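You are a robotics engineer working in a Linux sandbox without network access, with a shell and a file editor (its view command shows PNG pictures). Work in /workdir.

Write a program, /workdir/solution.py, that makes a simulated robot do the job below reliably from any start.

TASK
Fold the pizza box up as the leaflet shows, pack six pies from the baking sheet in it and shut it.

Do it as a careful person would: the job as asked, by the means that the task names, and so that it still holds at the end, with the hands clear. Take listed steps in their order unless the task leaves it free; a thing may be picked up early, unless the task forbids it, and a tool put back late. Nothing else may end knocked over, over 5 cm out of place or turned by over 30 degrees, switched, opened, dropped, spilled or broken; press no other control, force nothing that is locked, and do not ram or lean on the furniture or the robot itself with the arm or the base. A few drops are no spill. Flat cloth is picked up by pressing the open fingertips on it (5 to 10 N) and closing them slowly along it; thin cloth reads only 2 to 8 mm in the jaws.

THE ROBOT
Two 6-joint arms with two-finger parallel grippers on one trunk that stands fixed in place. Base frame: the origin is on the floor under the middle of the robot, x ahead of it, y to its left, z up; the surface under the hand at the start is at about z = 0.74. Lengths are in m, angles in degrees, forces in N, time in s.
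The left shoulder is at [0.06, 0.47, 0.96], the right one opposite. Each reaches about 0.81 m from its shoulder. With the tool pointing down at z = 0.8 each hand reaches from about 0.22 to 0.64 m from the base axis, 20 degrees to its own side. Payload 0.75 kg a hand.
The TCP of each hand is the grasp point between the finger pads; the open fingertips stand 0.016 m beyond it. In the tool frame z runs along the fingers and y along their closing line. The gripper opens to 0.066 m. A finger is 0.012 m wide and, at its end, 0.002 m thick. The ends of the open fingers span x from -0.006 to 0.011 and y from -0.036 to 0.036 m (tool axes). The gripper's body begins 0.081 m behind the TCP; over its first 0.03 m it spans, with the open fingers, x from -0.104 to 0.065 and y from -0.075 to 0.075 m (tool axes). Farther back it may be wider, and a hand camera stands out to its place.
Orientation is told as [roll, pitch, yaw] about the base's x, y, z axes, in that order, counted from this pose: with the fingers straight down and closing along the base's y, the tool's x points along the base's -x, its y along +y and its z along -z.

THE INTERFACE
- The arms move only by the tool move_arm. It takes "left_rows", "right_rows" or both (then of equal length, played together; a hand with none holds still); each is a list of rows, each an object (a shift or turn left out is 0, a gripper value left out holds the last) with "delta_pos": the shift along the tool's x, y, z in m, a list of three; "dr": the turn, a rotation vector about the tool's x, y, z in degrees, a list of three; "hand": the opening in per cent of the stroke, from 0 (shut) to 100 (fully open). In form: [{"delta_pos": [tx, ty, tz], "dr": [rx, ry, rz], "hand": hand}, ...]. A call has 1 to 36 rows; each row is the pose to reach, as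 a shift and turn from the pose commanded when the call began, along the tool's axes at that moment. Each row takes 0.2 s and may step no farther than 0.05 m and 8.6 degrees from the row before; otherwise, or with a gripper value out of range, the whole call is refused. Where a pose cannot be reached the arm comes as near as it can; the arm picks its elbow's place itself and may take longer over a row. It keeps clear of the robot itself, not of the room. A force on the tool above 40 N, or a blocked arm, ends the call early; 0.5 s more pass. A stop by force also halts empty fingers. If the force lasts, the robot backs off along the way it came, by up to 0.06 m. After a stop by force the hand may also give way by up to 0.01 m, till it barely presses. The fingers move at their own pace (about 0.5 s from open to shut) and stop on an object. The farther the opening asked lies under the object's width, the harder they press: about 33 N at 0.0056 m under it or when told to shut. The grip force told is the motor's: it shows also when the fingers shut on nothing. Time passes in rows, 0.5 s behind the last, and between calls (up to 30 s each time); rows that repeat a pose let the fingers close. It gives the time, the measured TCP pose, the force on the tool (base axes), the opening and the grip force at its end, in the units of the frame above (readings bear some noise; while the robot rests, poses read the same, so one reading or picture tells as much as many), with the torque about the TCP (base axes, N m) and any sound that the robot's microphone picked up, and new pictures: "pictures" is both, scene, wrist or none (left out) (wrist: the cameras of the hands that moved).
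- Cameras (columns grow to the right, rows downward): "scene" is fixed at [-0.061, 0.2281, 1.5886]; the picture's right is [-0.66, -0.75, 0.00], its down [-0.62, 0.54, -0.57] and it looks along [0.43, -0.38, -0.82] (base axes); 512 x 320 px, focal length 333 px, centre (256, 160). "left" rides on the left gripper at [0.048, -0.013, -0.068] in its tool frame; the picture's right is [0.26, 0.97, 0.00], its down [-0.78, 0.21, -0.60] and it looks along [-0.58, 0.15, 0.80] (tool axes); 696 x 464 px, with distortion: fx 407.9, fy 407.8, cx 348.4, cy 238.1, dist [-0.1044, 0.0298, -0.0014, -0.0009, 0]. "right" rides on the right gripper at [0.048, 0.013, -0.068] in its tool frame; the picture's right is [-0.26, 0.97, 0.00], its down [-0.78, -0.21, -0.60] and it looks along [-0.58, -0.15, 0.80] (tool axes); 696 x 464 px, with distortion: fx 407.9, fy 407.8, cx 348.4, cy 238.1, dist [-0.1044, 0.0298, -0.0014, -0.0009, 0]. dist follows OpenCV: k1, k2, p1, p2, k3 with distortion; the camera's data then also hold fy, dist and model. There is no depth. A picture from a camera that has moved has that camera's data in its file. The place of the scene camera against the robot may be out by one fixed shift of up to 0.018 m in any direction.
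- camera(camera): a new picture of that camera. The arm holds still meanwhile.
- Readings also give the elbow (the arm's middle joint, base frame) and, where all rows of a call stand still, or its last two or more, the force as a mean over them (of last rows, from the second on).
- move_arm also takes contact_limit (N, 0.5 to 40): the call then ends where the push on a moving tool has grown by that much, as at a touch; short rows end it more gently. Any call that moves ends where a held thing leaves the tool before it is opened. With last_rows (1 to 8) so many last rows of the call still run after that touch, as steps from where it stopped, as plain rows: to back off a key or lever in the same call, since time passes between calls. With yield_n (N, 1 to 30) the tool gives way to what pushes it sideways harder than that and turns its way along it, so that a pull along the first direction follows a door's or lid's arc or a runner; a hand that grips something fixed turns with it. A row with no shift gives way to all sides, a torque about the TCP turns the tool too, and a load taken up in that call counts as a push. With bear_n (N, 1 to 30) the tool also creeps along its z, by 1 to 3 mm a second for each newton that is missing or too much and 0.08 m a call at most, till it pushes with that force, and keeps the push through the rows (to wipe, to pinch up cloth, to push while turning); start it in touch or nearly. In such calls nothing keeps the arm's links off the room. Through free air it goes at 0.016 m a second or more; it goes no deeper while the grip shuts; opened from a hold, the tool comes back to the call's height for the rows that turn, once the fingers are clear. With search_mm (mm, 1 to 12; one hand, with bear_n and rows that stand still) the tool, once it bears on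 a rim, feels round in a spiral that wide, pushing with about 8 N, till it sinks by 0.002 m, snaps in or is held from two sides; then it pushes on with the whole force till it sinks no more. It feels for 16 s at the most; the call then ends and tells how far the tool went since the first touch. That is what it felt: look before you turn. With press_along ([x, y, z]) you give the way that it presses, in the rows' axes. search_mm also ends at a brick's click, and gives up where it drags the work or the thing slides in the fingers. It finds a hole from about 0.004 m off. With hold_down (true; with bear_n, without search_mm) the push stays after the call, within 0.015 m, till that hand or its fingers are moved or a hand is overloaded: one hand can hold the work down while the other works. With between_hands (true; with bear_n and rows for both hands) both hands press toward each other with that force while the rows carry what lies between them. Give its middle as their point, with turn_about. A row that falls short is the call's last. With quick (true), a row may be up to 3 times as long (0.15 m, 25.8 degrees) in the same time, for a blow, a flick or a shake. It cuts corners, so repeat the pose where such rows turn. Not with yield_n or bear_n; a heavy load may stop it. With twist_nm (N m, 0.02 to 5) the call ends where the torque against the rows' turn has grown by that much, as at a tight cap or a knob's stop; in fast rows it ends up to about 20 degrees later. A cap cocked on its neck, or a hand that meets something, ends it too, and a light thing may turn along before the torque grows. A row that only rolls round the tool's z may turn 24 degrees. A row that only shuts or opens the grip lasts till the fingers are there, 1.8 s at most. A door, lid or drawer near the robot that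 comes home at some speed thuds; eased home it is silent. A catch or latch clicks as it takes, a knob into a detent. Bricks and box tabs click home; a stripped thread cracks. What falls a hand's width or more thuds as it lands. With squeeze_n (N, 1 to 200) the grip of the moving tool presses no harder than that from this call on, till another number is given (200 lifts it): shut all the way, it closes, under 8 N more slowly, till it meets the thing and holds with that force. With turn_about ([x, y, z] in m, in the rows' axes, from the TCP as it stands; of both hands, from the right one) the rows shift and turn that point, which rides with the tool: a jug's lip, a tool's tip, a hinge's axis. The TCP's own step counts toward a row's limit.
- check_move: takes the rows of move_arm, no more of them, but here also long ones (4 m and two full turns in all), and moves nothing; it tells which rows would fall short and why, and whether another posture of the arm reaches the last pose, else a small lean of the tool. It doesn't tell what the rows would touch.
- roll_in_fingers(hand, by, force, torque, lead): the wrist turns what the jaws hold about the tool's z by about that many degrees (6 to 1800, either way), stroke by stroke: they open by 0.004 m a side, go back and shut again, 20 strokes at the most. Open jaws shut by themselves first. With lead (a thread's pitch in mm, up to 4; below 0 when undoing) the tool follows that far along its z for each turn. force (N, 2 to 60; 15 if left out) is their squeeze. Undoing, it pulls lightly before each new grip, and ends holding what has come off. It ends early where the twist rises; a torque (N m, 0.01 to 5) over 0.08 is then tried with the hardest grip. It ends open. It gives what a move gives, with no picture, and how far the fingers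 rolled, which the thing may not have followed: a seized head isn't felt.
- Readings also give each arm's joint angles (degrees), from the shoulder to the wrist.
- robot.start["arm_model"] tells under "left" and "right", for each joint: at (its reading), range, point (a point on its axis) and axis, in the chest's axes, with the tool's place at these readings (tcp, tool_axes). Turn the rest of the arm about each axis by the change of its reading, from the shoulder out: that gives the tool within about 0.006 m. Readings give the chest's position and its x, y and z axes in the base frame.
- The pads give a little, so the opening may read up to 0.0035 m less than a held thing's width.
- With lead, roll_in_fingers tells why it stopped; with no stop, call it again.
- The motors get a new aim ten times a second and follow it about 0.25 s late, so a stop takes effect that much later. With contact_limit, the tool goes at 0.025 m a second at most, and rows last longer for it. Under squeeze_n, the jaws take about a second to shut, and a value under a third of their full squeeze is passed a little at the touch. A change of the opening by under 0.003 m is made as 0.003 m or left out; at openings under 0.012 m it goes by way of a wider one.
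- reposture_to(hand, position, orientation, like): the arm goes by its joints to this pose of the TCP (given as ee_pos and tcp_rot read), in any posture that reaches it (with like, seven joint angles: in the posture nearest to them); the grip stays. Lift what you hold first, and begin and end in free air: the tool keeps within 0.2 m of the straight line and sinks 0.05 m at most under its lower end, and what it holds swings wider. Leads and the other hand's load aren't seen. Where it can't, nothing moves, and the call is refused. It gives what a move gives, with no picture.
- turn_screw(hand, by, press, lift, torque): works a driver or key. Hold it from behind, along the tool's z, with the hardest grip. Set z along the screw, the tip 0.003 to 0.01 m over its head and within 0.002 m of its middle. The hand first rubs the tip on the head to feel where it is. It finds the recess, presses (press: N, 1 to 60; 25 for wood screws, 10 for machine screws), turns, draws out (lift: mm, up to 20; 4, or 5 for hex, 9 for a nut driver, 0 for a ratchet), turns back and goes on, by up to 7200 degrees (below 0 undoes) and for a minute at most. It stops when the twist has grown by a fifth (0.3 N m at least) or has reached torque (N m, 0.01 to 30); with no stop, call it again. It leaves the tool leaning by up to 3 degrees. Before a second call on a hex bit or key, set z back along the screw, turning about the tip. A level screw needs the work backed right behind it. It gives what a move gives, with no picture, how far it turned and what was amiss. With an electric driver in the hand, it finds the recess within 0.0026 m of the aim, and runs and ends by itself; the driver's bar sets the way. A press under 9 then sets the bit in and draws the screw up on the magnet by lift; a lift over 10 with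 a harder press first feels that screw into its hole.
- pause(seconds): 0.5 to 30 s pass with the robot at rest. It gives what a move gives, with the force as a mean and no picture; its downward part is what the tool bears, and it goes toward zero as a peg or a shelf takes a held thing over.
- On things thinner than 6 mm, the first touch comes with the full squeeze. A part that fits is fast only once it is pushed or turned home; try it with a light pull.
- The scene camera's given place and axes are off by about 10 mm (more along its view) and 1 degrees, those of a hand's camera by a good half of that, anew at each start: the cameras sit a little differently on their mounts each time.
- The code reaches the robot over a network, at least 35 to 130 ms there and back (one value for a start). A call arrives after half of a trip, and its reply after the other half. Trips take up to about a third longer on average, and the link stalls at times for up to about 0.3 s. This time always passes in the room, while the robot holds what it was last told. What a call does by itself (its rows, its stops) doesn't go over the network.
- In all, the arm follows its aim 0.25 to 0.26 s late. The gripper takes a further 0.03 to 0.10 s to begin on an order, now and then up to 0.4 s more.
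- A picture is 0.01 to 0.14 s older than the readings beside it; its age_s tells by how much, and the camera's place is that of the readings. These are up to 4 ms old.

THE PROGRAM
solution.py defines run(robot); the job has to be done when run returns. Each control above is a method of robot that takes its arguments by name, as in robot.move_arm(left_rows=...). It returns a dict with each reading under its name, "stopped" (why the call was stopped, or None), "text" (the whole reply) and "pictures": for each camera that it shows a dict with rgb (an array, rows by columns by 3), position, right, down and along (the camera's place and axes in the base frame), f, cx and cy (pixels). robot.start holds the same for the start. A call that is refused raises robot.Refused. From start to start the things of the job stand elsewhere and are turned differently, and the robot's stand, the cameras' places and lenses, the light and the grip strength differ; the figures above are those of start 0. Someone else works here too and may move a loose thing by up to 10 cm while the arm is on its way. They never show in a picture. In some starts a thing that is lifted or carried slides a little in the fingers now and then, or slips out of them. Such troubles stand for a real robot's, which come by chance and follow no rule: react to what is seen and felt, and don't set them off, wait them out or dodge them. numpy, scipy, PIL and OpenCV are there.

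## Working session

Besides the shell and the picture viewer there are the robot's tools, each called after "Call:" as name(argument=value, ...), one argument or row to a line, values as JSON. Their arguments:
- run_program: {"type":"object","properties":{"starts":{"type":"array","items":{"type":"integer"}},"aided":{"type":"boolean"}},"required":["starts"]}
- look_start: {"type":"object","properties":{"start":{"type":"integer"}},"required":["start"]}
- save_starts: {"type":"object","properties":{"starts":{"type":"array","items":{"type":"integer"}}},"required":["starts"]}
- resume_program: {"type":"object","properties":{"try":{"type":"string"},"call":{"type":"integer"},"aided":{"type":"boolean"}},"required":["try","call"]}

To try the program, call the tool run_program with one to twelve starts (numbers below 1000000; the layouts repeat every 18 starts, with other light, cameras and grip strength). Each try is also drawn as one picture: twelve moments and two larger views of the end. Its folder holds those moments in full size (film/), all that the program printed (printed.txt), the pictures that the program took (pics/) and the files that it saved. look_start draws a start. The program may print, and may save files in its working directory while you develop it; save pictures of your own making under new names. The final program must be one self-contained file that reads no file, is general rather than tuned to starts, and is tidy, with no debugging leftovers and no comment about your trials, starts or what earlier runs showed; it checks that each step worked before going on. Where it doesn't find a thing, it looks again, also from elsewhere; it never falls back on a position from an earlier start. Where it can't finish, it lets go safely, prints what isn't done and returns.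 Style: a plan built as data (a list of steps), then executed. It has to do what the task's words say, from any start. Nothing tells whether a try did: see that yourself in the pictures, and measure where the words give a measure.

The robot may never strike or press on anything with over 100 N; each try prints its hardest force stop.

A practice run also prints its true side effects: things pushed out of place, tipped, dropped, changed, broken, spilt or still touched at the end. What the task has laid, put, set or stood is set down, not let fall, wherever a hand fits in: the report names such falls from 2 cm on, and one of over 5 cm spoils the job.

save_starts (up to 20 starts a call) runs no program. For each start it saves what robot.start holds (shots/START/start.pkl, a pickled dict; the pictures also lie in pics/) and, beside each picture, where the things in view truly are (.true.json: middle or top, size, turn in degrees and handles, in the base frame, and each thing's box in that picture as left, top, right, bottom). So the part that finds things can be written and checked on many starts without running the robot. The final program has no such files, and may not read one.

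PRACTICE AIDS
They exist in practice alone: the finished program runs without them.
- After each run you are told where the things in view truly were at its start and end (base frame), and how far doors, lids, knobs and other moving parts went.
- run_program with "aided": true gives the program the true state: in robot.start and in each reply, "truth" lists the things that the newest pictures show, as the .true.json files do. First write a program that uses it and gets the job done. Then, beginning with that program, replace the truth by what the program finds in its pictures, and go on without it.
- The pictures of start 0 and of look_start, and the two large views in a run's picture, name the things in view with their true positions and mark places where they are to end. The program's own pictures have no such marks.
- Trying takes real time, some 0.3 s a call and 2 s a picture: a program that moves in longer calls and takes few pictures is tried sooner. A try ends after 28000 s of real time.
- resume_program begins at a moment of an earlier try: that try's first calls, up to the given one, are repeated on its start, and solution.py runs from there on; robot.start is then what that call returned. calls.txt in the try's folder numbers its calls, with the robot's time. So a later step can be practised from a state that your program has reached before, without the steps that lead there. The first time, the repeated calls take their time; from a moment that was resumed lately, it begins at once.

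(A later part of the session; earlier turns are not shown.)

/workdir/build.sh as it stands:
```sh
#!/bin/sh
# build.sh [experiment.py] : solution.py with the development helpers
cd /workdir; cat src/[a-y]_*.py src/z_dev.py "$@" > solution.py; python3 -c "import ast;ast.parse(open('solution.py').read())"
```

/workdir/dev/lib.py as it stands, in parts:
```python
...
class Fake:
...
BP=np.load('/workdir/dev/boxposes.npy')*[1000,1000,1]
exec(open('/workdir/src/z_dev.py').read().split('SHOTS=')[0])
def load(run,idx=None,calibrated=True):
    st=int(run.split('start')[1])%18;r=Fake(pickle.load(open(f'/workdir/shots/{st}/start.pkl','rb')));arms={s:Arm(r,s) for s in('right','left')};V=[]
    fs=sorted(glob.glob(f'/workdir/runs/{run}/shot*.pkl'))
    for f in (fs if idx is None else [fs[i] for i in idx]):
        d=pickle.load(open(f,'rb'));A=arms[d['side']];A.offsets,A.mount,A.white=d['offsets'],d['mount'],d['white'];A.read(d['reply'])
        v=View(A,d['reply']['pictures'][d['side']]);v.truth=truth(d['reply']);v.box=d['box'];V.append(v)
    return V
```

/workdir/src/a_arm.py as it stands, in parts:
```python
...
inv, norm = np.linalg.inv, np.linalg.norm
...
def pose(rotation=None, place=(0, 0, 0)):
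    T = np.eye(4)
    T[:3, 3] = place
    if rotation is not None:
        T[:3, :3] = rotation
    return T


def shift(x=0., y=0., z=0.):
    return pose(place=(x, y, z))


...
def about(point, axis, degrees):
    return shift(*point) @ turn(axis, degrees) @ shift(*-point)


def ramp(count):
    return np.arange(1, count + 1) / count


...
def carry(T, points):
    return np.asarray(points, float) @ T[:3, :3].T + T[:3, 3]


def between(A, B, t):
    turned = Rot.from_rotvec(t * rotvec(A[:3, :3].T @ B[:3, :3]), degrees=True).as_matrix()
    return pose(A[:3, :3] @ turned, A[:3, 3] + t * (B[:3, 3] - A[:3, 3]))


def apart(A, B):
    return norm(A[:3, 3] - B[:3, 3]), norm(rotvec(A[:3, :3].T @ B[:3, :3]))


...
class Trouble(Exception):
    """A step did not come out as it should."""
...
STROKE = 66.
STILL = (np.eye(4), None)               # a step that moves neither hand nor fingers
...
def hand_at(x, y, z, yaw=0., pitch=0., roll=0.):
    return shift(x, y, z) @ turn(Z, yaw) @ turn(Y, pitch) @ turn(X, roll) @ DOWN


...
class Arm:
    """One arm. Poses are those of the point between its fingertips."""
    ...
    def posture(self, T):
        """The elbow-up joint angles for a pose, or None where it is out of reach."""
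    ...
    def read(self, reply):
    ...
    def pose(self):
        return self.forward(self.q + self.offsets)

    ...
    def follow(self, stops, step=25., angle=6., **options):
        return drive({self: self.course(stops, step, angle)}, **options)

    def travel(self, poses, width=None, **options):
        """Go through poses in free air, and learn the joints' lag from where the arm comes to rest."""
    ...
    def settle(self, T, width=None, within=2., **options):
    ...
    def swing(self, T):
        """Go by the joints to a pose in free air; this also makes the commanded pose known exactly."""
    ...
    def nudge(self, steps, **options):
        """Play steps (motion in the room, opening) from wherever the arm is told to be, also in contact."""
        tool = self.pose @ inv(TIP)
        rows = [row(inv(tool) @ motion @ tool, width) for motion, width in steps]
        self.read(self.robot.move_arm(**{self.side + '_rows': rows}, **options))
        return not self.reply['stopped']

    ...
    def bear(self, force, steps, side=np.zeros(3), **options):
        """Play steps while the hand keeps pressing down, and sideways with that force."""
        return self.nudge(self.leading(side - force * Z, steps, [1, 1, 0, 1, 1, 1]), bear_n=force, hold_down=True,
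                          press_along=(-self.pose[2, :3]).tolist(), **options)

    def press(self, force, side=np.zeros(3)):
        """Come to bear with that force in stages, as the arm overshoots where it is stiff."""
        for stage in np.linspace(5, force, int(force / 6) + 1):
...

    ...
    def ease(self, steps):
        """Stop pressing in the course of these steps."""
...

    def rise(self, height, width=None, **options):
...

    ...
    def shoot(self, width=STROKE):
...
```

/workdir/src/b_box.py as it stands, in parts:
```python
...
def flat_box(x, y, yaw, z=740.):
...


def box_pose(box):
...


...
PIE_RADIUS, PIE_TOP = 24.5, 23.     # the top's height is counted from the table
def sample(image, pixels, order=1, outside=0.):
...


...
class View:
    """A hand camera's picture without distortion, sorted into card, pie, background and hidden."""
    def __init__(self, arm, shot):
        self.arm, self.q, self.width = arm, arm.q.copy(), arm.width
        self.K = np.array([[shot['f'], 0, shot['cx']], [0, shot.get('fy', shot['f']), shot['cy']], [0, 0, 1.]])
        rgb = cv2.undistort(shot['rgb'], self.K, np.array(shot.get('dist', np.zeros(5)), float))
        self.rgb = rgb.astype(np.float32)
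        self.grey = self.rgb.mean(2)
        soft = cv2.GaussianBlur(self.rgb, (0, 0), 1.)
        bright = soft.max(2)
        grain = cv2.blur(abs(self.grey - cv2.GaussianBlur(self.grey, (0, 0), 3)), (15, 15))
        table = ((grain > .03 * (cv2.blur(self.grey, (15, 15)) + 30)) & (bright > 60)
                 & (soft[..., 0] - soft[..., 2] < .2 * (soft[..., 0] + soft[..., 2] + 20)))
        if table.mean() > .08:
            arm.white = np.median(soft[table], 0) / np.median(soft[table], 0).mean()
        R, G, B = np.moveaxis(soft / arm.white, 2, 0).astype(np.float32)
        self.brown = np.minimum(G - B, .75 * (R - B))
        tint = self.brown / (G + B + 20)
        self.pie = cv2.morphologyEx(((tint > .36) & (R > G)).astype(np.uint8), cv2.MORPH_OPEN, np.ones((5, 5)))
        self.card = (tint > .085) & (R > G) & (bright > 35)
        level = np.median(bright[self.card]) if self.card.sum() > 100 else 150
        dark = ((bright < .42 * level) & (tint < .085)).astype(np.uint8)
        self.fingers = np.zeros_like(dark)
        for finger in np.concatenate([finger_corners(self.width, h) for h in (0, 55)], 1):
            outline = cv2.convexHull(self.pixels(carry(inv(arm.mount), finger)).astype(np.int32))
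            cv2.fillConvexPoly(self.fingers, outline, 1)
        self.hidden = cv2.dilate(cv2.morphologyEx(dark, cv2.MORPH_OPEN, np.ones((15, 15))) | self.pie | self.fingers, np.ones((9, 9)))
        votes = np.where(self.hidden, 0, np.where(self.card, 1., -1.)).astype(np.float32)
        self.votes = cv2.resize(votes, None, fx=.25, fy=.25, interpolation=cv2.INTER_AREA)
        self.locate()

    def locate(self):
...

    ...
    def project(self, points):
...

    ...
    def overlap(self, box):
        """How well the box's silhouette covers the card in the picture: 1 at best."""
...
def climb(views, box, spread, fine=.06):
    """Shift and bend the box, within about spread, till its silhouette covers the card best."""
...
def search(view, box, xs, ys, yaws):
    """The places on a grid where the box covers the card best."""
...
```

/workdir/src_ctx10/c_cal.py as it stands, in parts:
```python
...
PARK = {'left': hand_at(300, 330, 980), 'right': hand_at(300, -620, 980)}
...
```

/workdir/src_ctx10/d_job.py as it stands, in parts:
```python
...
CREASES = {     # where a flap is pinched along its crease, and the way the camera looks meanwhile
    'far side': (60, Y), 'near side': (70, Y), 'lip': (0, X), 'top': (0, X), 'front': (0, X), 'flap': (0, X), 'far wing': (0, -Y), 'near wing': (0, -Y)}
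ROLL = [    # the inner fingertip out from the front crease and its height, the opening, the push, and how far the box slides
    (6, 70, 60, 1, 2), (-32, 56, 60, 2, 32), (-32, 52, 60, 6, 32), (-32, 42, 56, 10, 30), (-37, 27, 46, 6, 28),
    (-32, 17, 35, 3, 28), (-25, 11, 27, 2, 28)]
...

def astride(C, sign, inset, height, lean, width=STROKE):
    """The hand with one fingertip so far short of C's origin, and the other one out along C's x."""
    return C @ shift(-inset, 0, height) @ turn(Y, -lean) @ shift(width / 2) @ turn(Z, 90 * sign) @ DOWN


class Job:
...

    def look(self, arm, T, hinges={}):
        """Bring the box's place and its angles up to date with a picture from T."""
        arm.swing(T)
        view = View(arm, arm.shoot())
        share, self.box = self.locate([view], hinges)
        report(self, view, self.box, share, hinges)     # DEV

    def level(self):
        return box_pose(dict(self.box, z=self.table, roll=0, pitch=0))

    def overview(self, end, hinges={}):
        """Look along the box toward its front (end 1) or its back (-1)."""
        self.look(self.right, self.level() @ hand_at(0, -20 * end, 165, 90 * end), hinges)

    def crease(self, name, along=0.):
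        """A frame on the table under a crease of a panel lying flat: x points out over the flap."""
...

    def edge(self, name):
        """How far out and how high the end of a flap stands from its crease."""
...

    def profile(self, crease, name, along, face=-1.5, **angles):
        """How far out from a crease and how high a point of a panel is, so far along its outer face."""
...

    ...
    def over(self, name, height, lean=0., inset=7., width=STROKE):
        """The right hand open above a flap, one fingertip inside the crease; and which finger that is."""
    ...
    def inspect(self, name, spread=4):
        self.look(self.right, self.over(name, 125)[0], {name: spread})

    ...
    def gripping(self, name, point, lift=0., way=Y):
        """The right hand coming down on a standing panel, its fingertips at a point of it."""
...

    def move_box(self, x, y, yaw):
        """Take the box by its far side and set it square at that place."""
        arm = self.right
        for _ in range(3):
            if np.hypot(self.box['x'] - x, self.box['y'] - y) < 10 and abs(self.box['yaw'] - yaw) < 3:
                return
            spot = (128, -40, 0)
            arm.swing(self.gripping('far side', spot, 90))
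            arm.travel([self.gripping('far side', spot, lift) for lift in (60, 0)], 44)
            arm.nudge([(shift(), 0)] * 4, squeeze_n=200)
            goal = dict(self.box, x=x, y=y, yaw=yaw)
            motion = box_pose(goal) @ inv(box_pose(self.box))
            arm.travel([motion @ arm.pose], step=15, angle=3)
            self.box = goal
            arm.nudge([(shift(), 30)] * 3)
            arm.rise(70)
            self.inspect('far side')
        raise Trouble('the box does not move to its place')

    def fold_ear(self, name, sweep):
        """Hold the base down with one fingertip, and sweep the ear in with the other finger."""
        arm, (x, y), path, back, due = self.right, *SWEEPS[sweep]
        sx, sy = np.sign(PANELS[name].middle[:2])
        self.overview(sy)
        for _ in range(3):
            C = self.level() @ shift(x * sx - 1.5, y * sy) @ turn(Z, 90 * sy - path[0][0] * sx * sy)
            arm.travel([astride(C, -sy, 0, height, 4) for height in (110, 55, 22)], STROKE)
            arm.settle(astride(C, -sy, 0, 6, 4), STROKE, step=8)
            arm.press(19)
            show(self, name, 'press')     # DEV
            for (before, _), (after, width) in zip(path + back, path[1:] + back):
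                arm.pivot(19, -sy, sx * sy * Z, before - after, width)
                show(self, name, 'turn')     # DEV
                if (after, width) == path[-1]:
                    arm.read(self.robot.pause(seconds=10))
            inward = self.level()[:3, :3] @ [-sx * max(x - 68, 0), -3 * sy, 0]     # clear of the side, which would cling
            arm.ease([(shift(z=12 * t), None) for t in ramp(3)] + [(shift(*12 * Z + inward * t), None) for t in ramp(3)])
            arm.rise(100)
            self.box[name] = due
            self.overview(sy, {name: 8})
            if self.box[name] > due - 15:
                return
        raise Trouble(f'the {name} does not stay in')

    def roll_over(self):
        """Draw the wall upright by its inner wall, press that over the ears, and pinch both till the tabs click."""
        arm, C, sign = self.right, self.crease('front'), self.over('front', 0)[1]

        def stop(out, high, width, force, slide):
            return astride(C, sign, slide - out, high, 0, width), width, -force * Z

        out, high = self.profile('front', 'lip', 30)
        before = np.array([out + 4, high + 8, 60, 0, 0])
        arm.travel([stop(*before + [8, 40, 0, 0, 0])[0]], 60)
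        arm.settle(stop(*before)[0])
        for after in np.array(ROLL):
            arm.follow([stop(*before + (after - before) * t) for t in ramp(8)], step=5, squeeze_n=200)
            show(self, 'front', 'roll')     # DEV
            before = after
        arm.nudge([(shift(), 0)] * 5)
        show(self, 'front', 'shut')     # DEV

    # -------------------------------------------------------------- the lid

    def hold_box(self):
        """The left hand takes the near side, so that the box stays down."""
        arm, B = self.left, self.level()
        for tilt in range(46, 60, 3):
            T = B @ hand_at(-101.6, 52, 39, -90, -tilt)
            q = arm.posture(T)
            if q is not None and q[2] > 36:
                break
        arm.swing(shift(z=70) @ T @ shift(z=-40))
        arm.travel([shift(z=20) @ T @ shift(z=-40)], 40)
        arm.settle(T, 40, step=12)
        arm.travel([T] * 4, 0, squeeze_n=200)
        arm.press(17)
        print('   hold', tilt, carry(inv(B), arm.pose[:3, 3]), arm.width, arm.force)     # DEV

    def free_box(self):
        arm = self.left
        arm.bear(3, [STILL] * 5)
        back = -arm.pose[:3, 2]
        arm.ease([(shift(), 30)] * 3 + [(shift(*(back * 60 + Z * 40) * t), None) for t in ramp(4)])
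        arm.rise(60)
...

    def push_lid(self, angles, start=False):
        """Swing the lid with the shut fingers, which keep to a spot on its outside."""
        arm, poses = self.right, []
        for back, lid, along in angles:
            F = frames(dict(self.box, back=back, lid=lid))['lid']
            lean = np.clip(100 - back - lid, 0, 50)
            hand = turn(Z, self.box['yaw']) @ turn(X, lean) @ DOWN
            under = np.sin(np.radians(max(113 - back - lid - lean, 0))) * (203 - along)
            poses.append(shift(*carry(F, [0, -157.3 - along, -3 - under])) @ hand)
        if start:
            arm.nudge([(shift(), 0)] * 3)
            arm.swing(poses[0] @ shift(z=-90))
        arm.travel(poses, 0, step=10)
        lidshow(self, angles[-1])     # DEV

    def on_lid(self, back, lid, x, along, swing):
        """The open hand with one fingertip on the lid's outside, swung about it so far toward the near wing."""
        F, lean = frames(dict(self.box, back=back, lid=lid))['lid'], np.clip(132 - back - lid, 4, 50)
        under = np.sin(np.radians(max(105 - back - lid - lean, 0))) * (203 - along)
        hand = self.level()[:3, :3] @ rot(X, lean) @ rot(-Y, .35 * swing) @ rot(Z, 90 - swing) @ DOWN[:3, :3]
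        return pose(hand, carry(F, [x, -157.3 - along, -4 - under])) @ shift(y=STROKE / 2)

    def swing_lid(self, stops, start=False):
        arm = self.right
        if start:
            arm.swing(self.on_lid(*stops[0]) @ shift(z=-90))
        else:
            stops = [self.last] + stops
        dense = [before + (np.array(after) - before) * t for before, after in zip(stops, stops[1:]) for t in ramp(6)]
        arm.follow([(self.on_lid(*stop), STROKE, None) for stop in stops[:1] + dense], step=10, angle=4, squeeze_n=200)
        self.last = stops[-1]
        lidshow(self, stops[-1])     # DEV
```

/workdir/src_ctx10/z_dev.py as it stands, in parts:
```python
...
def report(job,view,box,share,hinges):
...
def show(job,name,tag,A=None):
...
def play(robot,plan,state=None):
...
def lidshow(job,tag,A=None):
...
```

View /workdir/pics/pies.png

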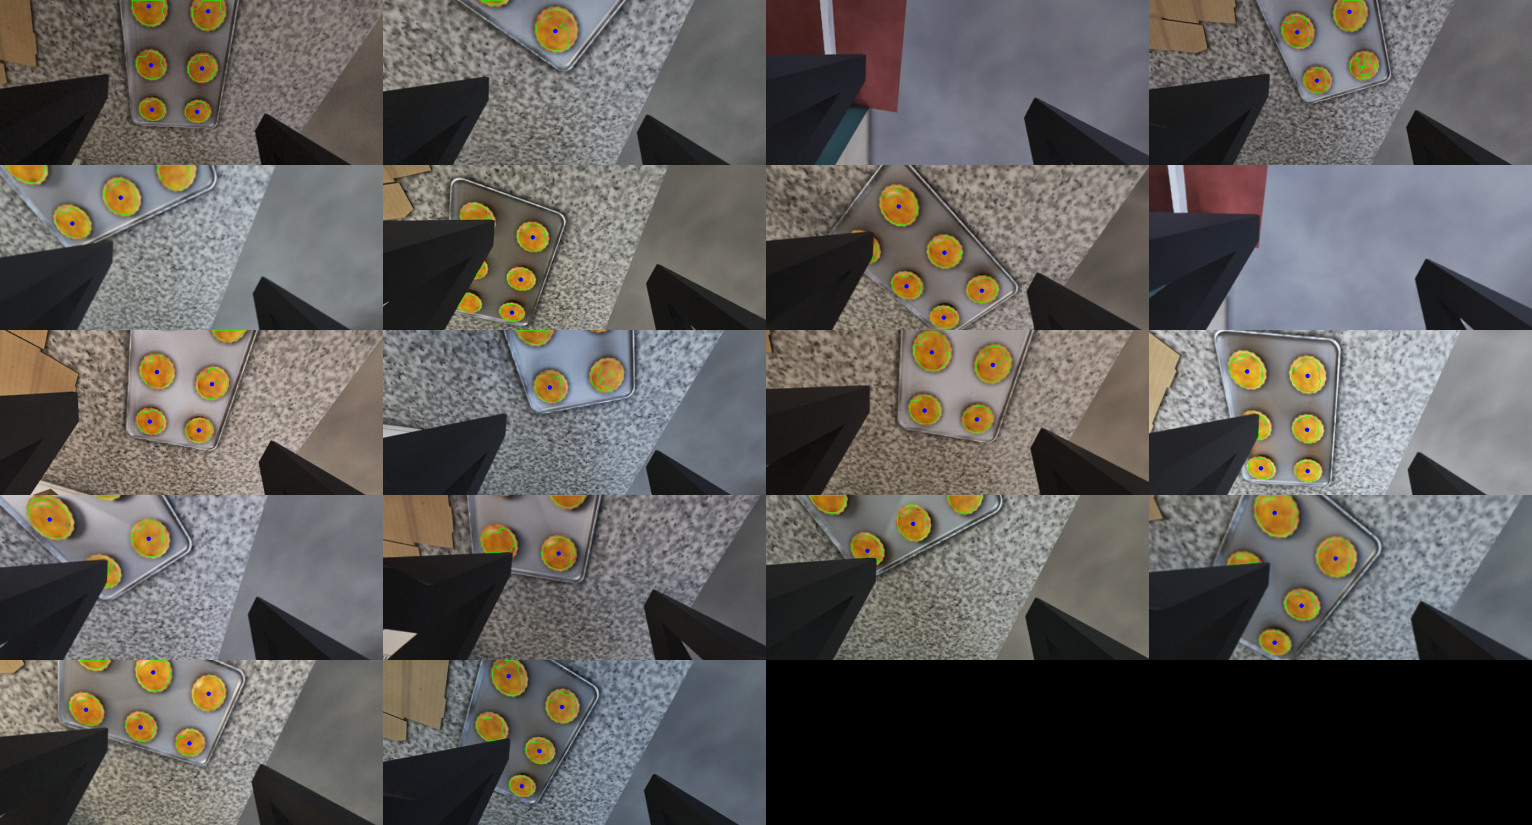

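```bash
cd /workdir/dev; cat > t9.py <<'E'
from lib import *
ims=[]
import matplotlib
E
cat > t9.py <<'E'
from lib import *
for s in range(18):
    st=pickle.load(open(f'../shots/{s}/start.pkl','rb'));out=[]
    for side in('left','right'):
        A=Arm(Fake(st),side);v=View(A,st['pictures'][side])
        R,G,B=np.moveaxis(cv2.GaussianBlur(v.rgb,(0,0),1.)/A.white,2,0)
        f1=v.brown/(G+B+20);f2=(R-B)/(R+B+10)
        if side=='left':
            m=cv2.morphologyEx(v.pie,cv2.MORPH_CLOSE,np.ones((25,25)));m=cv2.erode(m,np.ones((5,5)))>0
            q=[1,10,50]
        else:
            m=cv2.erode((v.card&(cv2.dilate(v.pie,np.ones((41,41)))==0)).astype(np.uint8),np.ones((9,9)))>0;q=[50,99]
        if m.sum()>50: out+=[side,(np.percentile(f1[m],q)*100).round(),(np.percentile(f2[m],q)*100).round()]
    print(s,*out)
E
python3 t9.py
```

```text
0 left [38. 42. 51.] [51. 58. 67.] right [14. 17.] [22. 31.]
1 left [35. 39. 46.] [54. 56. 63.] right [13. 16.] [22. 29.]
2 right [14. 16.] [22. 29.]
3 left [34. 37. 45.] [50. 52. 61.] right [14. 18.] [22. 33.]
4 left [37. 43. 54.] [49. 57. 69.] right [13. 16.] [21. 29.]
5 left [41. 48. 56.] [54. 63. 71.] right [13. 17.] [22. 31.]
6 left [34. 42. 52.] [49. 57. 68.] right [14. 17.] [21. 31.]
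7 right [12. 23.] [19. 37.]
8 left [37. 40. 48.] [49. 54. 64.] right [14. 17.] [23. 31.]
9 left [32. 35. 47.] [50. 53. 65.] right [14. 17.] [24. 31.]
10 left [24. 39. 48.] [36. 51. 63.] right [14. 17.] [21. 31.]
11 left [35. 43. 52.] [46. 55. 64.] right [12. 17.] [18. 31.]
12 left [20. 38. 49.] [32. 53. 65.] right [13. 15.] [21. 29.]
13 left [38. 43. 50.] [53. 62. 69.] right [13. 15.] [21. 27.]
14 left [38. 43. 53.] [50. 58. 69.] right [14. 17.] [22. 30.]
15 left [34. 41. 51.] [47. 57. 67.] right [15. 19.] [24. 35.]
16 left [24. 42. 51.] [35. 57. 67.] right [14. 18.] [21. 32.]
17 left [31. 41. 50.] [48. 58. 67.] right [13. 15.] [21. 26.]
```

```bash
cd /workdir/runs; cat 0[4-7]*/printed.txt | grep -o "sh0\.[0-9]* ov[-0-9.]*" | sort | awk '{printf "%s | ",$0}' | sed 's/sh//g;s/ov//g' | cut -c1-2500; echo; cat 048_start0/printed.txt | cut -c1-130 | head -40; sed -n '/^def watch/,$p' 070_start0/solution.py | tail -12; sed -n '/^def lidshow/,$p' 071_start0/solution.py | tail -n +4
```

```text
0.27 0.97 | 0.36 0.92 | 0.41 0.98 | 0.48 0.98 | 0.50 0.95 | 0.52 0.95 | 0.52 0.97 | 0.52 0.97 | 0.52 0.97 | 0.52 0.97 | 0.55 0.97 | 0.55 0.97 | 0.56 0.97 | 0.56 0.98 | 0.57 0.96 | 0.57 0.97 | 0.57 0.97 | 0.57 0.98 | 0.58 0.97 | 0.59 0.98 | 0.59 0.98 | 0.60 0.91 | 0.60 0.98 | 0.62 0.99 | 0.63 0.95 | 0.63 0.97 | 0.64 0.99 | 0.66 0.99 | 0.67 0.97 | 0.67 0.98 | 0.67 0.99 | 0.67 0.99 | 0.68 0.97 | 0.68 0.98 | 0.68 0.99 | 0.69 0.88 | 0.69 0.88 | 0.69 0.90 | 0.69 0.91 | 0.69 0.93 | 0.69 0.94 | 0.69 0.94 | 0.69 0.95 | 0.69 0.96 | 0.69 0.97 | 0.69 0.98 | 0.69 0.99 | 0.70 0.95 | 0.70 0.96 | 0.71 0.96 | 0.71 0.96 | 0.71 0.97 | 0.71 0.99 | 0.71 0.99 | 0.71 0.99 | 0.72 0.96 | 0.72 0.99 | 0.72 0.99 | 0.73 0.93 | 0.73 0.97 | 0.73 0.98 | 0.73 0.98 | 0.73 0.99 | 0.73 0.99 | 0.73 0.99 | 0.74 0.89 | 0.74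 0.95 | 0.74 0.95 | 0.74 0.99 | 0.74 1.00 | 0.75 0.93 | 0.75 0.99 | 0.75 0.99 | 0.76 0.99 | 0.77 0.98 | 0.77 0.99 | 0.78 0.95 | 0.78 0.98 | 0.78 0.99 | 0.78 0.99 | 0.79 0.96 | 0.79 0.96 | 0.80 0.96 | 0.80 0.99 | 0.81 0.99 | 0.81 0.99 | 0.81 0.99 | 0.81 1.00 | 0.82 0.96 | 0.82 0.98 | 0.82 0.98 | 0.82 0.98 | 0.82 0.99 | 0.82 0.99 | 0.82 0.99 | 0.83 0.98 | 0.83 0.98 | 0.83 0.98 | 0.85 0.97 | 0.85 0.98 | 0.85 0.98 | 0.85 0.99 | 0.85 0.99 | 0.86 0.96 | 0.86 0.97 | 0.86 0.97 | 0.86 0.99 | 0.87 0.91 | 0.87 0.91 | 0.87 0.92 | 0.87 0.97 | 0.87 0.98 | 0.88 0.92 | 0.88 0.96 | 0.88 0.97 | 0.88 0.99 | 0.88 0.99 | 0.88 0.99 | 0.88 0.99 | 0.89 0.96 | 0.89 0.96 | 0.89 0.96 | 0.89 0.98 | 0.89 0.99 | 0.92 0.99 | 0.92 0.99 | 0.93 0.99 | 0.93 0.99 | 0.94 0.99 | 0.94 0.99 | 0.94 1.00 | 0.95 1.00 | 

== raise_flap far side 157 @ 148
   press in -46,3 out 20,5 l2 F2,1,18 w65 g0 d-2,-2,-1 a74.9 
   lean in -46,4 out -9,36 l41 F-4,2,29 w49 g0 d-2,-2,-1 a113.0 
   over in -45,4 out -19,27 l41 F3,2,23 w35 g0 d-2,-2,-1 a129.1 
   over in -41,5 out -23,21 l41 F8,3,19 w24 g8 d-3,-3,-1 a141.7 
   over in -40,6 out -25,20 l42 F8,4,22 w20 g9 d-3,-3,-1 a145.3 
   over in -39,7 out -25,19 l42 F11,3,22 w18 g10 d-4,-3,-1 a146.9 
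   back in -38,3 out 16,10 l7 F-1,-3,25 w54 g0 d-14,-6,0 a92.9 
== raise_flap near side 157 @ 166
   press in -43,3 out 17,5 l2 F-1,-0,18 w61 g0 d-1,-4,-0 a79.2 
   lean in -44,4 out -9,36 l42 F-3,-3,22 w48 g0 d-3,-5,-0 a111.4 
   over in -42,4 out -17,27 l42 F-10,-7,21 w35 g0 d-3,-5,-0 a125.5 
   # 178 stopped in row 6 (right hand): the held thing left
   over in -38,4 out -21,19 l43 F1,0,19 w22 g4 d-2,-4,-0 a141.0 
   over in -35,6 out -23,18 l43 F-8,-4,20 w17 g10 d-2,-4,-0 a144.7 
   over in -33,8 out -23,17 l44 F-10,-5,19 w14 g9 d-2,-4,-0 a146.3 
   back in -35,3 out 17,11 l9 F-7,0,22 w53 g0 d0,-4,-0 a89.0 
== fix @ 187
== inspect far side @ 187
== move_box 407 -271 3 @ 189
== watch far side near side @ 196
== fold_ear far back ear @ 196
   press in -18,-24 out 27,-22 l2 F4,1,20 w66 g0 d-2,-2,0 a-24.7 far side=83.5 near side=88.8 
   turn in -15,-25 out -10,-24 l2 F-4,-1,22 w7 g1 d7,3,-6 a122.6 far side=69.9 near side=88.7 
   open in -15,-25 out 22,-22 l2 F0,1,18 w50 g0 d8,3,-6 a72.6 far side=69.7 near side=88.7 
== fold_ear near back ear @ 215
   press in -19,-24 out 26,-21 l2 F-1,0,22 w65 g0 d-1,-2,-0 a-15.8 far side=75.7 near side=88.7 
   turn in -12,-24 out -7,-24 l3 F4,-4,25 w8 g0 d-4,-2,1 a115.0 far side=78.6 near side=71.5 
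   open in -13,-24 out 24,-22 l2 F-3,-3,22 w50 g0 d-8,3,1 a67.8 far side=78.6 near side=71.2 
== fold_ear far front ear @ 233
   press in -14,-24 out 30,-21 l2 F-1,-1,17 w65 g0 d-2,-3,0 a-22.9 far side=78.7 near side=71.8 
   turn in -7,-24 out -0,-23 l3 F-7,-2,23 w8 g14 d3,-8,3 a112.5 far side=68.7 near side=71.8 
   open in -5,-24 out 31,-21 l2 F1,4,19 w50 g0 d7,-10,4 a68.2 far side=68.9 near side=71.9 
== fold_ear near front ear @ 252
   press in -16,-23 out 29,-20 l2 F1,1,17 w66 g0 d-1,-3,-0 a-13.1 far side=74.8 near side=71.9 
   turn in -17,-23 out -12,-23 l2 F0,-0,21 w8 g0 d-1,-3,-0 a129.2 far side=74.9 near side=69.8 
   open in -17,-23 out 19,-21 l2 F-3,-5,23 w50 g0 d-3,-5,-0 a82.1 far side=74.9 near side=71.8 
== watch top lip @ 270
== raise_flap top 122 @ 270
   press in -4,3 out 61,0 l-2 F3,6,22 w65 g0 d1,-5,0 a0.2 top=0.2 lip=0.2 
def pre(job):
    job.right.swing(hand_at(400,-560,1050,-60))
def up(job):
    job.right.rise(90);job.right.shoot();lidshow(job,'up')
def run(robot):
    global VERBOSE,QUIET
    VERBOSE=60
    S=lambda *a:('swing_lid',list(a))
    QUIET=1
    play(robot,[('move_box',400,-235,0),('hold_box',),('inspect','flap'),('lift_lid',),
    (pre,),('swing_lid',[(15,15,-70,165,0),(25,22,-70,165,0),(40,28,-75,150,0)],True),S((60,42,-85,120,0)),S((68,50,-87,95,0),(68,50,-87,95,42)),S((68,50,-75,95,42)),S((68,50,-62,95,42)),
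    S((68,50,-46,95,42)),S((76,57,-46,92,42)),S((81,62,-46,88,42)),S((81,62,-70,88,42)),('free_box',),S((85,68,-60,100,42)),(up,)],'/workdir/runs/069_start0/state669.pkl')
def final(job):
    A=job.right
    for f in (4,8):
        A.bear(f,[STILL]*6);lidshow(job,f)
    A.ease([(shift(z=10*t),None) for t in ramp(5)]);lidshow(job,'eased')
    A.rise(100);lidshow(job,'up')
    A.swing(job.level()@hand_at(0,0,190,90));A.shoot();lidshow(job,'look')
    for _ in range(2): job.robot.pause(seconds=30);A.shoot();lidshow(job,'later')
def down(job,h):
    A=job.right;A.travel([shift(z=-h)@A.goal],step=5);lidshow(job,'down')
def run(robot):
    global VERBOSE,QUIET
    VERBOSE=60
    S=lambda *a:('swing_lid',list(a))
    play(robot,[S((82,64,-46,88,42)),S((82,64,-78,88,42)),('free_box',),(down,14),(down,14),(down,10),(final,)],'/workdir/runs/070_start0/state728.pkl')
```

```bash
cd /workdir; sed -i 's/tint > .36/tint > .3/' src/b_box.py; python3 - <<'E'
p='src/d_job.py';s=open(p).read()

# ---- looking
a=s.index("    def look(self");b=s.index("    def level(self)")
s=s[:a]+'''    def look(self, place, hinges={}):
        """Bring the box's place and its angles up to date with a picture from place(), a pose that follows the box."""
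        for _ in range(4):
            self.right.swing(place())
            view, before = View(self.right, self.right.shoot()), self.level()
            share, box = self.locate([view], hinges)
            report(self, view, box, share, hinges)     # DEV
            if share < .2 or view.overlap(box) < .82:
                self.find_box(hinges)
                continue
            self.box = box
            if apart(self.level(), before)[0] < 22:
                return view
        raise Trouble('the box is not where it was')

    def find_box(self, hinges):
        """Seek the box all round its last place, with pictures from high up."""
        views, known = [], dict(self.box, z=self.table, roll=0, pitch=0)
        for place in HIGH_UP:
            self.right.swing(hand_at(*place))
            views.append(View(self.right, self.right.shoot()))
        steps = np.arange(-125, 126, 25)
        starts = search(views[0], known, known['x'] + steps, known['y'] + steps, known['yaw'] + np.arange(-40, 41, 10))
        self.box = max((climb(views, start, dict(x=20, y=20, yaw=8, **hinges)) for start in starts),
                       key=lambda box: sum(view.overlap(box) for view in views))
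        share, self.box = self.locate(views, hinges)
        report(self, views[-1], self.box, share, hinges)     # DEV

'''+s[b:]
s=s.replace("self.look(self.right, self.level() @ hand_at(0, -20 * end, 165, 90 * end), hinges)","self.look(lambda: self.level() @ hand_at(0, -20 * end, 165, 90 * end), hinges)")
s=s.replace("self.look(self.right, self.over(name, 125)[0], {name: spread})","self.look(lambda: self.over(name, 125)[0], {name: spread})")

# ---- moving the box
a=s.index("    def move_box(self");b=s.index("    def fold_ear(self")
s=s[:a]+'''    def move_box(self, x, y, yaw):
        """Take the box by its far side and set it at that place, unless it stands there."""
        arm, spot = self.right, (128, -40, 0)
        for _ in range(4):
            self.inspect('far side')
            goal = dict(self.box, x=x, y=y, yaw=yaw)
            far, turned = apart(box_pose(goal), box_pose(self.box))
            if far < 13 and turned < 3.5:
                return
            arm.swing(self.gripping('far side', spot, 90))
            arm.travel([self.gripping('far side', spot, lift) for lift in (60, 0)], 44)
            arm.nudge([(shift(), 0)] * 4, squeeze_n=200)
            arm.travel([box_pose(goal) @ inv(box_pose(self.box)) @ arm.pose], step=15, angle=3)
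            self.box = goal
            arm.nudge([(shift(), 30)] * 3)
            arm.rise(70)
        raise Trouble('the box does not move to its place')

    def free_near_side(self):
        """Draw the blank out from the robot's body if the hand has no room at its near side."""
        if self.crease('near side', CREASES['near side'][0])[0, 3] < 290:
            self.move_box(392, -290, -6)

'''+s[b:]

# ---- the front
a=s.index("    def roll_over(self");b=s.index("    # -------------------------------------------------------------- the lid")
s=s[:a]+'''    def roll_over(self):
        """Draw the front wall upright by its inner wall, and press that over the ears."""
        self.inspect('front')
        arm, C, sign = self.right, self.crease('front'), self.over('front', 0)[1]

        def stop(out, high, width, force, slide):
            return astride(C, sign, slide - out, high, 0, width), width, -force * Z

        out, high = self.profile('front', 'lip', 30)
        before = np.array([out + 4, high + 8, 60, 0, 0])
        arm.travel([stop(*before + [8, 40, 0, 0, 0])[0]], 60)
        arm.settle(stop(*before)[0])
        for after in np.array(ROLL):
            arm.follow([stop(*before + (after - before) * t) for t in ramp(8)], step=5, squeeze_n=200)
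            show(self, 'front', 'roll')     # DEV
            before = after

    def lock_front(self):
        """Pinch the inner wall against the front wall, and rock the hand till the tabs have clicked into their slots."""
        arm, C = self.right, self.crease('front')
        arm.clicks = 0

        def rock(lean, height, width, count, **options):
            tips = arm.pose[:3, 3]
            change = np.degrees(np.arcsin(arm.pose[:3, 2] @ C[:3, 0])) - lean
            lift = 0 if height is None else self.table + height - tips[2]
            arm.nudge([(shift(z=lift * t) @ about(tips, C[:3, 1], change * t), width) for t in ramp(count)], **options)
            show(self, 'front', 'rock')     # DEV

        arm.nudge([(shift(), 0)] * 5, squeeze_n=200)
        show(self, 'front', 'shut')     # DEV
        for lean in (6, 12, 6, 0, -6, -11, -6, 0, 6, 12, 6, 12, 18, 12, 6, 0):
            if arm.width < 12:
                break
            rock(lean, None, 0, 3)
        for _ in range(3):
            if arm.clicks > 1:
                break
            arm.nudge([(shift(), width) for width in (16, 20, 24, 28, 32)], squeeze_n=200)
            rock(0, 13, None, 3)
            for squeeze in (4, 7, 11):
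                arm.nudge([(shift(), 0)] * 12, squeeze_n=squeeze)
                show(self, 'front', 'pinch')     # DEV
            for lean in (5, 10, 5, 0):
                if arm.clicks < 2:
                    rock(lean, None, 0, 5)
        arm.nudge([(shift(), width) for width in (16, 20, 24, 28, 32)], squeeze_n=200)
        show(self, 'front', 'open')     # DEV
        self.box.update(front=90, top=81, lip=98)
        self.box['x'], self.box['y'] = carry(self.level(), [0, carry(inv(self.level()), arm.pose[:3, 3])[1] - 103, 0])[:2]
        arm.rise(90)
        if not arm.clicks:
            raise Trouble('the tabs of the front wall have not clicked home')

'''+s[b:]

# ---- the lid
a=s.index("    def push_lid(self");b=s.index("    def on_lid(self")
s=s[:a]+s[b:]
a=s.index("    def swing_lid(self")
s=s[:a]+'''    def swing_lid(self):
        """Bring the lid over with one fingertip, and fold the near wing in with the other finger as it comes to the wall."""
        arm, stops = self.right, np.array(SHUT, float)
        arm.swing(BEHIND_LID)
        arm.swing(self.on_lid(*stops[0]) @ shift(z=-90))
        for before, after in zip(stops[[0, *range(len(stops) - 1)]], stops):
            arm.follow([(self.on_lid(*before + (after - before) * t), STROKE, None) for t in ramp(6)], step=10, angle=4, squeeze_n=200)
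            lidshow(self, after)     # DEV

    def lower_lid(self):
        arm = self.right
        arm.travel([shift(z=-38) @ arm.goal], step=5)
        for force in (4, 8):
            arm.bear(force, [STILL] * 6)
        lidshow(self, 'down')     # DEV
        arm.ease([(shift(z=10 * t), None) for t in ramp(5)])
        arm.rise(100)
        self.box.update({'back': 87, 'lid': 83, 'flap': 92, 'near wing': 90, 'far wing': 90})

    def press_lid(self):
        """Press the lid home at its front edge."""
        arm = self.right
        for _ in range(3):
            self.overview(1, {'lid': 8})
            spot = self.level() @ hand_at(0, 70, 0)
            arm.swing(shift(z=130) @ spot)
            arm.travel([shift(z=100) @ spot], 0)
            arm.travel([shift(z=58) @ spot], step=5)
            arm.press(6)
            height = arm.pose[2, 3] - self.table
            lidshow(self, 'press')     # DEV
            arm.ease([(shift(z=12 * t), None) for t in ramp(12)])
            arm.rise(70)
            self.box.update(back=90, lid=91)
            if height < 56:
                return
        raise Trouble('the lid does not go down')

    # -------------------------------------------------------------- the pies

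    def stance(self, arm, spot, tilt):
        """A way for a hand that leans so far to hold a pie at a spot, in easy reach and clear of the robot's body; or None."""
        bearing = np.degrees(np.arctan2(*(spot - arm.points[0, :2])[::-1]))
        for off in (0, 35, -35, 70, -70):
            T = hand_at(*spot, self.table + PIE_GRIP, bearing + off, -tilt)
            clear = norm(np.maximum(carry(T, PALM)[:, ::2] - PLANK, 0), axis=1).min() > 32
            if clear and all((q := arm.posture(shift(z=lift) @ T)) is not None and q[2] > 34 for lift in (0, 75)):
                return T

    def tilt_for(self, arm, spots):
        """The least lean with which a hand can carry a pie level between these spots, or None."""
        return next((tilt for tilt in TILTS[arm.side] if all(self.stance(arm, spot, tilt) is not None for spot in spots)), None)

    def in_box(self, pie):
        return abs(carry(inv(self.level()), [*pie, 0])[:2]).max() < 100

    def find_pies(self, count):
        """Look from one place after another till so many pies have been seen outside the box."""
        pies = []
        for side, place in PIE_VIEWS:
            arm = getattr(self, side)
            arm.swing(hand_at(*place))
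            for pie in View(arm, arm.shoot()).pies(self.table + PIE_TOP):
                if not self.in_box(pie) and all(norm(pie - other) > 35 for other in pies):
                    pies.append(pie)
            arm.swing(PARK[side])
            if len(pies) >= count:
                break
        pieshow(self, arm, pies)     # DEV
        return sorted(pies, key=lambda pie: norm(pie - self.right.points[0, :2]))

    def take_pie(self, arm, spot, tilt):
        """Lift the pie that lies at about that spot. False if it is not there or does not stay in the hand."""
        T = self.stance(arm, spot, tilt)
        arm.swing(shift(z=75) @ T)
        for _ in range(3):
            arm.travel([shift(z=50) @ T], STROKE)
            seen = View(arm, arm.shoot()).pies(self.table + PIE_TOP)
            pieshow(self, arm, seen[:1])     # DEV
            off = min([pie - T[:2, 3] for pie in seen] + [np.array([99, 0])], key=norm)
            if norm(off) > 25:
                return False
            T = shift(*off) @ T
            if norm(off) < 9:
                break
        arm.settle(shift(z=26) @ T, step=12, within=1.5)
        arm.settle(T, step=8, within=1.5)
        arm.nudge([(shift(), 0)] * 8, squeeze_n=PIE_SQUEEZE)
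        pieshow(self, arm, 'grip')     # DEV
        self.grasp = arm.pose[2, 3] - self.table
        if arm.width > 38 and arm.travel([shift(z=45) @ T], step=12) and arm.width > 38:
            return True
        arm.rise(40, STROKE, squeeze_n=200)
        return False

    def put_pie(self, arm, T, over):
        """Carry the pie, so far above the table, to T, and set it down there. False if it is lost on the way."""
        low = shift(z=self.table + self.grasp + 1.5 - T[2, 3]) @ T
        here = shift(z=low[2, 3] + over - arm.goal[2, 3]) @ arm.goal
        held = (arm.travel([between(here, shift(z=over) @ low, .15), shift(z=over) @ low], step=20)
                and arm.settle(shift(z=28) @ low, step=12, within=1.5) and arm.settle(low, step=8, within=1.5))
        pieshow(self, arm, 'put')     # DEV
        arm.nudge([(shift(), 59)] * 5, squeeze_n=200)
        arm.rise(80)
        return held

    def relay(self, pie, spots):
        """The left hand sets a pie where the right one reaches it. Gives that spot, or None."""
        for spot in spots:
            tilt = self.tilt_for(self.left, [pie, spot])
            if tilt is not None and self.tilt_for(self.right, [spot]) is not None:
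                self.right.swing(PARK['right'])
                done = self.take_pie(self.left, pie, tilt) and self.put_pie(self.left, self.stance(self.left, spot, tilt), 42)
                self.left.swing(PARK['left'])
                return spot if done else None
        raise Trouble('a pie is out of reach')

    def packed(self):
        """Where pies lie in the box, in its own frame."""
        view = self.look(lambda: self.level() @ hand_at(-10, 0, 290, 0, 12), {'back': 8, 'lid': 8})
        pies = [pie for pie in view.pies(self.table + PIE_TOP) if self.in_box(pie)]
        pieshow(self, self.right, pies)     # DEV
        return [carry(inv(self.level()), [*pie, 0])[:2] for pie in pies]

    def pack(self):
        """Bring the pies into the box one by one, and count them there."""
        waiting, sheet, vacated = [], [], []
        for _ in range(14):
            inside = self.packed()
            if len(inside) >= 6:
                return
            if not waiting:
                self.right.swing(PARK['right'])
                waiting = self.find_pies(6 - len(inside))
                sheet += waiting
                vacated = [spot for spot in vacated if all(norm(spot - pie) > 70 for pie in waiting)]
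                if not waiting:
                    continue
            pie = waiting.pop(0)
            if self.tilt_for(self.right, [pie]) is None:
                room = lambda spot: min(norm(spot - sheet, axis=1).min() - 64, carry(inv(self.level()), [*spot, 0])[1] - 108)
                pie = self.relay(pie, vacated + sorted(RELAYS, key=room, reverse=True))
            else:
                vacated.append(pie)
            slot = max(SLOTS, key=lambda slot: min([52] + [norm(other - slot) for other in inside]))
            tilt = pie is not None and self.tilt_for(self.right, [pie])
            if pie is None or not (self.take_pie(self.right, pie, tilt)
                                   and self.put_pie(self.right, self.level() @ hand_at(*slot, 0, 0, -tilt), 68)):
                waiting = []
        raise Trouble('not all six pies are in the box')

    def park(self):
        for arm in (self.right, self.left):
            arm.swing(PARK[arm.side])
'''
s=s.replace('''

def astride(''','''
SHUT = [    # angles of the back wall and the lid, the fingertip's place across and along the lid, and the hand's swing about it
    (15, 15, -70, 165, 0), (25, 22, -70, 165, 0), (40, 28, -75, 150, 0), (60, 42, -85, 120, 0), (68, 50, -87, 95, 0),
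    (68, 50, -87, 95, 42), (68, 50, -46, 95, 42), (76, 57, -46, 92, 42), (82, 64, -46, 88, 42), (82, 64, -78, 88, 42)]
BEHIND_LID = hand_at(400, -560, 1050, -60)
HIGH_UP = [(360, -330, 1090, 90, 25), (380, -200, 1070, -90, 25)]

SLOTS = [(-57, -39), (57, -39), (0, -60), (57, 41), (-57, 41), (0, 19)]     # the pies' places in the box
RELAYS = [np.array([x, y]) for x in range(340, 450, 20) for y in range(-90, 60, 20)]
PIE_VIEWS = [('left', (380, 130, 1070, 0, 15)), ('left', (470, 150, 1040, -20, 10)), ('left', (330, 20, 1060, -40, 20)),
             ('left', (330, 300, 1060, 0, 15)), ('right', (380, -160, 1070, 0, 15)), ('right', (380, -400, 1090, 0, 15))]
PIE_GRIP, PIE_SQUEEZE = 11, 4      # the fingertips' height above the table, and their force
TILTS = {'right': (0, 16, -14), 'left': (0, 12, 22, 30, 37, -12)}
PALM = [(x, s * y, -97) for x, y in ((61, 20), (25, 75), (-25, 75), (-108, 20)) for s in (1, -1)]
PLANK = [160, 833]                  # how far forward and how high the robot's body reaches


def astride(''',1)
open(p,'w').write(s)
open('src/z_dev.py','a').write('''def pieshow(job,A,pies):
    T=np.array([t['centre'] for t in A.reply.get('truth',[]) if t['name']=='pie']).reshape(-1,3)*1000
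    if isinstance(pies,str):
        p=A.pose[:3,3];d=(T[norm(T-p,axis=1).argmin()]-p).round(1) if len(T) else ''
        print('   ',pies,A.side,p.round(),f'w{A.width:.1f} g{A.grip:.1f}',d,(A.reply['stopped'] or '')[30:60])
    else: print('    pies',*[(str((p-T[norm(T[:,:2]-p,axis=1).argmin(),:2]).round()) if len(T) else str(p.round())) for p in pies])
''')
E
cat > dev/t10.py <<'E'
from lib import *
exec(open('/workdir/src/z_dev.py').read())
L=pickle.load(open('pies.pkl','rb'))
st=pickle.load(open('../shots/0/start.pkl','rb'));J=Job(Fake(st));J.table=740;J.box=flat_box(400,-235,0)
for s,(P,_) in enumerate(L):
    P=sorted(P[:,:2],key=lambda p:norm(p-[60,-470]));vac=[];o=[];t0=time.time()
    for p in P:
        t=J.tilt_for(J.right,[p])
        if t is not None: vac.append(p);o.append(f'R{t}');continue
        room = lambda spot: min(norm(spot - P, axis=1).min() - 64, carry(inv(J.level()), [*spot, 0])[1] - 108)
        for i,spot in enumerate(vac+sorted(RELAYS,key=room,reverse=True)):
            t=J.tilt_for(J.left,[p,spot])
            if t is not None and J.tilt_for(J.right,[spot]) is not None: o.append(f'L{t}>'+('v' if i<len(vac) else f'{spot}{room(spot):.0f}'));break
        else: o.append('none')
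    print(s,*o,f'{time.time()-t0:.1f}')
ims=[]
for side,place in PIE_VIEWS+[('right',(390,-235,1030,0,12))]+[('right',h) for h in HIGH_UP]:
    A=getattr(J,side);q=A.posture(hand_at(*place));print(side,place,q)
    A.q=q;v=View(A,st['pictures'][side]);g=np.stack(np.meshgrid(np.arange(120.,760,4),np.arange(-620.,480,4),[763]),-1)[:,:,0]
    m=sample(1-v.fingers.astype(float),v.project(g),0)*(norm(g-v.pose[:3,3],axis=-1)<3*(v.pose[2,3]-763))
    im=np.dstack([m*150]*3).astype(np.uint8)
    for P,_ in L:
        for p in P: cv2.circle(im,(int((p[0]-120)/4),int((p[1]+620)/4)),2,(255,150,0),-1)
    cv2.rectangle(im,(45,71),(95,121),(0,255,0));im[:,0]=255;ims.append(im[::-1])
sheet(ims,'cover.png',9)
E
cd dev; python3 t10.py
```

```text
0 R16 L0>v L0>v L0>v L0>v L0>v 1.0
1 R0 R0 L0>v L0>v L0>v L0>v 0.5
2 L0>[340 -30]97 L12>[340 -30]97 L0>[340 -30]97 L30>[340 -30]97 L0>[340 -30]97 L22>[340 -30]97 1.2
3 R0 R16 R16 L0>v L0>v L0>v 0.5
4 L12>[340 -50]77 L12>[340 -50]77 L12>[340 -50]77 L12>[340 -50]77 L12>[340 -50]77 L12>[340 -50]77 1.0
5 L0>[340  30]140 L0>[340  30]140 L0>[340  30]140 L22>[340  30]140 L0>[340  30]140 L22>[340  30]140 0.9
6 L0>[340 -30]97 L0>[340 -30]97 L0>[340 -30]97 L0>[340 -30]97 L0>[340 -30]97 L0>[340 -30]97 0.9
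7 R16 L12>v L22>v L12>v L30>v L12>v 1.2
8 R0 R16 L0>v R16 L0>v L0>v 0.4
9 R16 L0>v L0>v L0>v L0>v L0>v 0.8
10 R0 R16 R16 R16 L0>v L0>v 0.4
11 R0 R16 R16 L12>v L30>v L12>v 0.6
12 R0 R16 L0>v L0>v L0>v L0>v 0.5
13 R16 R0 R16 R0 R0 R16 0.1
14 R16 R16 L0>v L0>v L0>v L0>v 0.7
15 L0>[340 -30]97 L0>[340 -30]97 L12>[340 -30]97 L0>[340 -30]97 L0>[340 -30]97 L0>[340 -30]97 0.9
16 R0 R0 R16 L0>v L0>v L0>v 0.5
17 L0>[340 -10]117 L0>[340 -10]117 L22>[340 -10]117 L0>[340 -10]117 L0>[340 -10]117 L12>[340 -10]117 1.0
left (380, 130, 1070, 0, 15) NoneTraceback (most recent call last):
  File "/workdir/dev/t10.py", line 19, in <module>
    A.q=q;v=View(A,st['pictures'][side]);g=np.stack(np.meshgrid(np.arange(120.,760,4),np.arange(-620.,480,4),[763]),-1)[:,:,0]
            ~~~~^^^^^^^^^^^^^^^^^^^^^^^^
  File "/workdir/src/b_box.py", line 112, in __init__
    self.arm, self.q, self.width = arm, arm.q.copy(), arm.width
                                        ^^^^^^^^^^
AttributeError: 'NoneType' object has no attribute 'copy'
```

View /workdir/pics/cover.png

```text
The path /workdir/pics/cover.png does not exist. Please provide a valid path.
```

```bash
cd /workdir/dev; cat > t11.py <<'E'
from lib import *
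import itertools
L=pickle.load(open('pies.pkl','rb'))
st=pickle.load(open('../shots/0/start.pkl','rb'));J=Job(Fake(st));J.table=740;J.box=flat_box(400,-235,0)
V={s:View(getattr(J,s),st['pictures'][s]) for s in('left','right')}
free={s:cv2.erode(np.pad(1-V[s].fingers,1),np.ones((41,41)))[1:-1,1:-1].astype(float) for s in V}
def cover(side,place,g):
    A=getattr(J,side);q=A.posture(hand_at(*place))
    if q is None or q[2]<32 or q[4]>118: return None
    if norm(np.maximum(carry(hand_at(*place),PALM)[:,::2]-PLANK,0),axis=1).min()<60: return None
    v=V[side];v.q=q;v.locate()
    return sample(free[side],v.project(g),0)*(norm(g-v.pose[:3,3],axis=-1)<1.7*(v.pose[2,3]-763))>0
def greedy(side,g,w,cands,n):
    C=[(c,m) for c in cands if (m:=cover(side,c,g)) is not None];left=np.ones(len(g),bool)
    for _ in range(n):
        c,m=max(C,key=lambda e:(w*(e[1]&left)).sum());left&=~m;print(side,c,round(100-100*(w*left).sum()/w.sum()))
P=np.vstack([p for p,_ in L]);grid=np.array([(x,y,763) for x in range(220,680,25) for y in range(-120,380,25)])
greedy('left',np.vstack([P,grid]),np.r_[np.ones(len(P))*6,np.ones(len(grid))],itertools.product((280,340,400,460),(20,100,180,260),(980,1040,1090),(-90,-60,-30,0,30),(-10,5,20)),4)
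grid=np.array([(x,y,763) for x in range(220,600,25) for y in range(-520,0,25)])
greedy('right',grid,np.ones(len(grid)),itertools.product((280,340,400,460),(-100,-200,-300,-400),(1000,1050,1090),(-90,-45,0,45,90),(-10,5,20)),3)
grid=np.array([(400+x,-235+y,763) for x in range(-75,76,25) for y in range(-75,76,25)])
for z in (960,1000): greedy('right',grid,np.ones(len(grid)),itertools.product(range(320,450,20),range(-315,-200,20),(z,),(-90,0,90),(-10,0,10,20)),1)
grid=np.array([(x,y,763) for x in range(180,620,25) for y in range(-720,0,25)])
greedy('right',grid,np.ones(len(grid)),itertools.product((280,340,400,460),(-100,-200,-300,-400,-500),(1000,1050,1090),(-90,-45,0,45,90),(-10,5,20)),2)
E
python3 t11.py
```

```text
left (340, 260, 1090, -90, 20) 83
left (280, 20, 1040, 0, 5) 98
left (280, 260, 1090, -90, 5) 99
left (280, 20, 1040, 30, -10) 100
right (340, -400, 1090, 90, 20) 82
right (280, -200, 1050, 0, 20) 96
right (280, -100, 1090, -45, 5) 99
right (320, -215, 960, 0, 10) 100
right (320, -215, 1000, 0, 10) 100
right (460, -200, 1090, -90, 5) 64
right (280, -100, 1050, 0, 20) 91
```

```bash
cd /workdir; python3 - <<'E'
p='src/d_job.py';s=open(p).read()
a=s.index("PIE_VIEWS =");b=s.index("PIE_GRIP, PIE")
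s=s[:a]+'''PIE_VIEWS = [('left', (340, 260, 1090, -90, 20)), ('left', (280, 20, 1040, 0, 5)), ('left', (280, 260, 1090, -90, 5)),
             ('right', HIGH_UP[0]), ('right', HIGH_UP[1]), ('right', (280, -100, 1090, -45, 5))]
'''+s[b:]
s=s.replace("HIGH_UP = [(360, -330, 1090, 90, 25), (380, -200, 1070, -90, 25)]","HIGH_UP = [(340, -400, 1090, 90, 20), (280, -200, 1050, 0, 20)]")
s=s.replace("hand_at(-10, 0, 290, 0, 12)","hand_at(-80, 20, 220, 0, 10)")
open(p,'w').write(s)
E
cat > exp/e1.py <<'E'
def run(robot):
    global VERBOSE,QUIET
    VERBOSE=90
    play(robot,[('free_box',),('pack',),('hold_box',),('swing_lid',),('free_box',),('lower_lid',),('press_lid',),('park',)],'/workdir/runs/070_start0/state712.pkl')
E
./build.sh exp/e1.py
```

```text
(no output)
```

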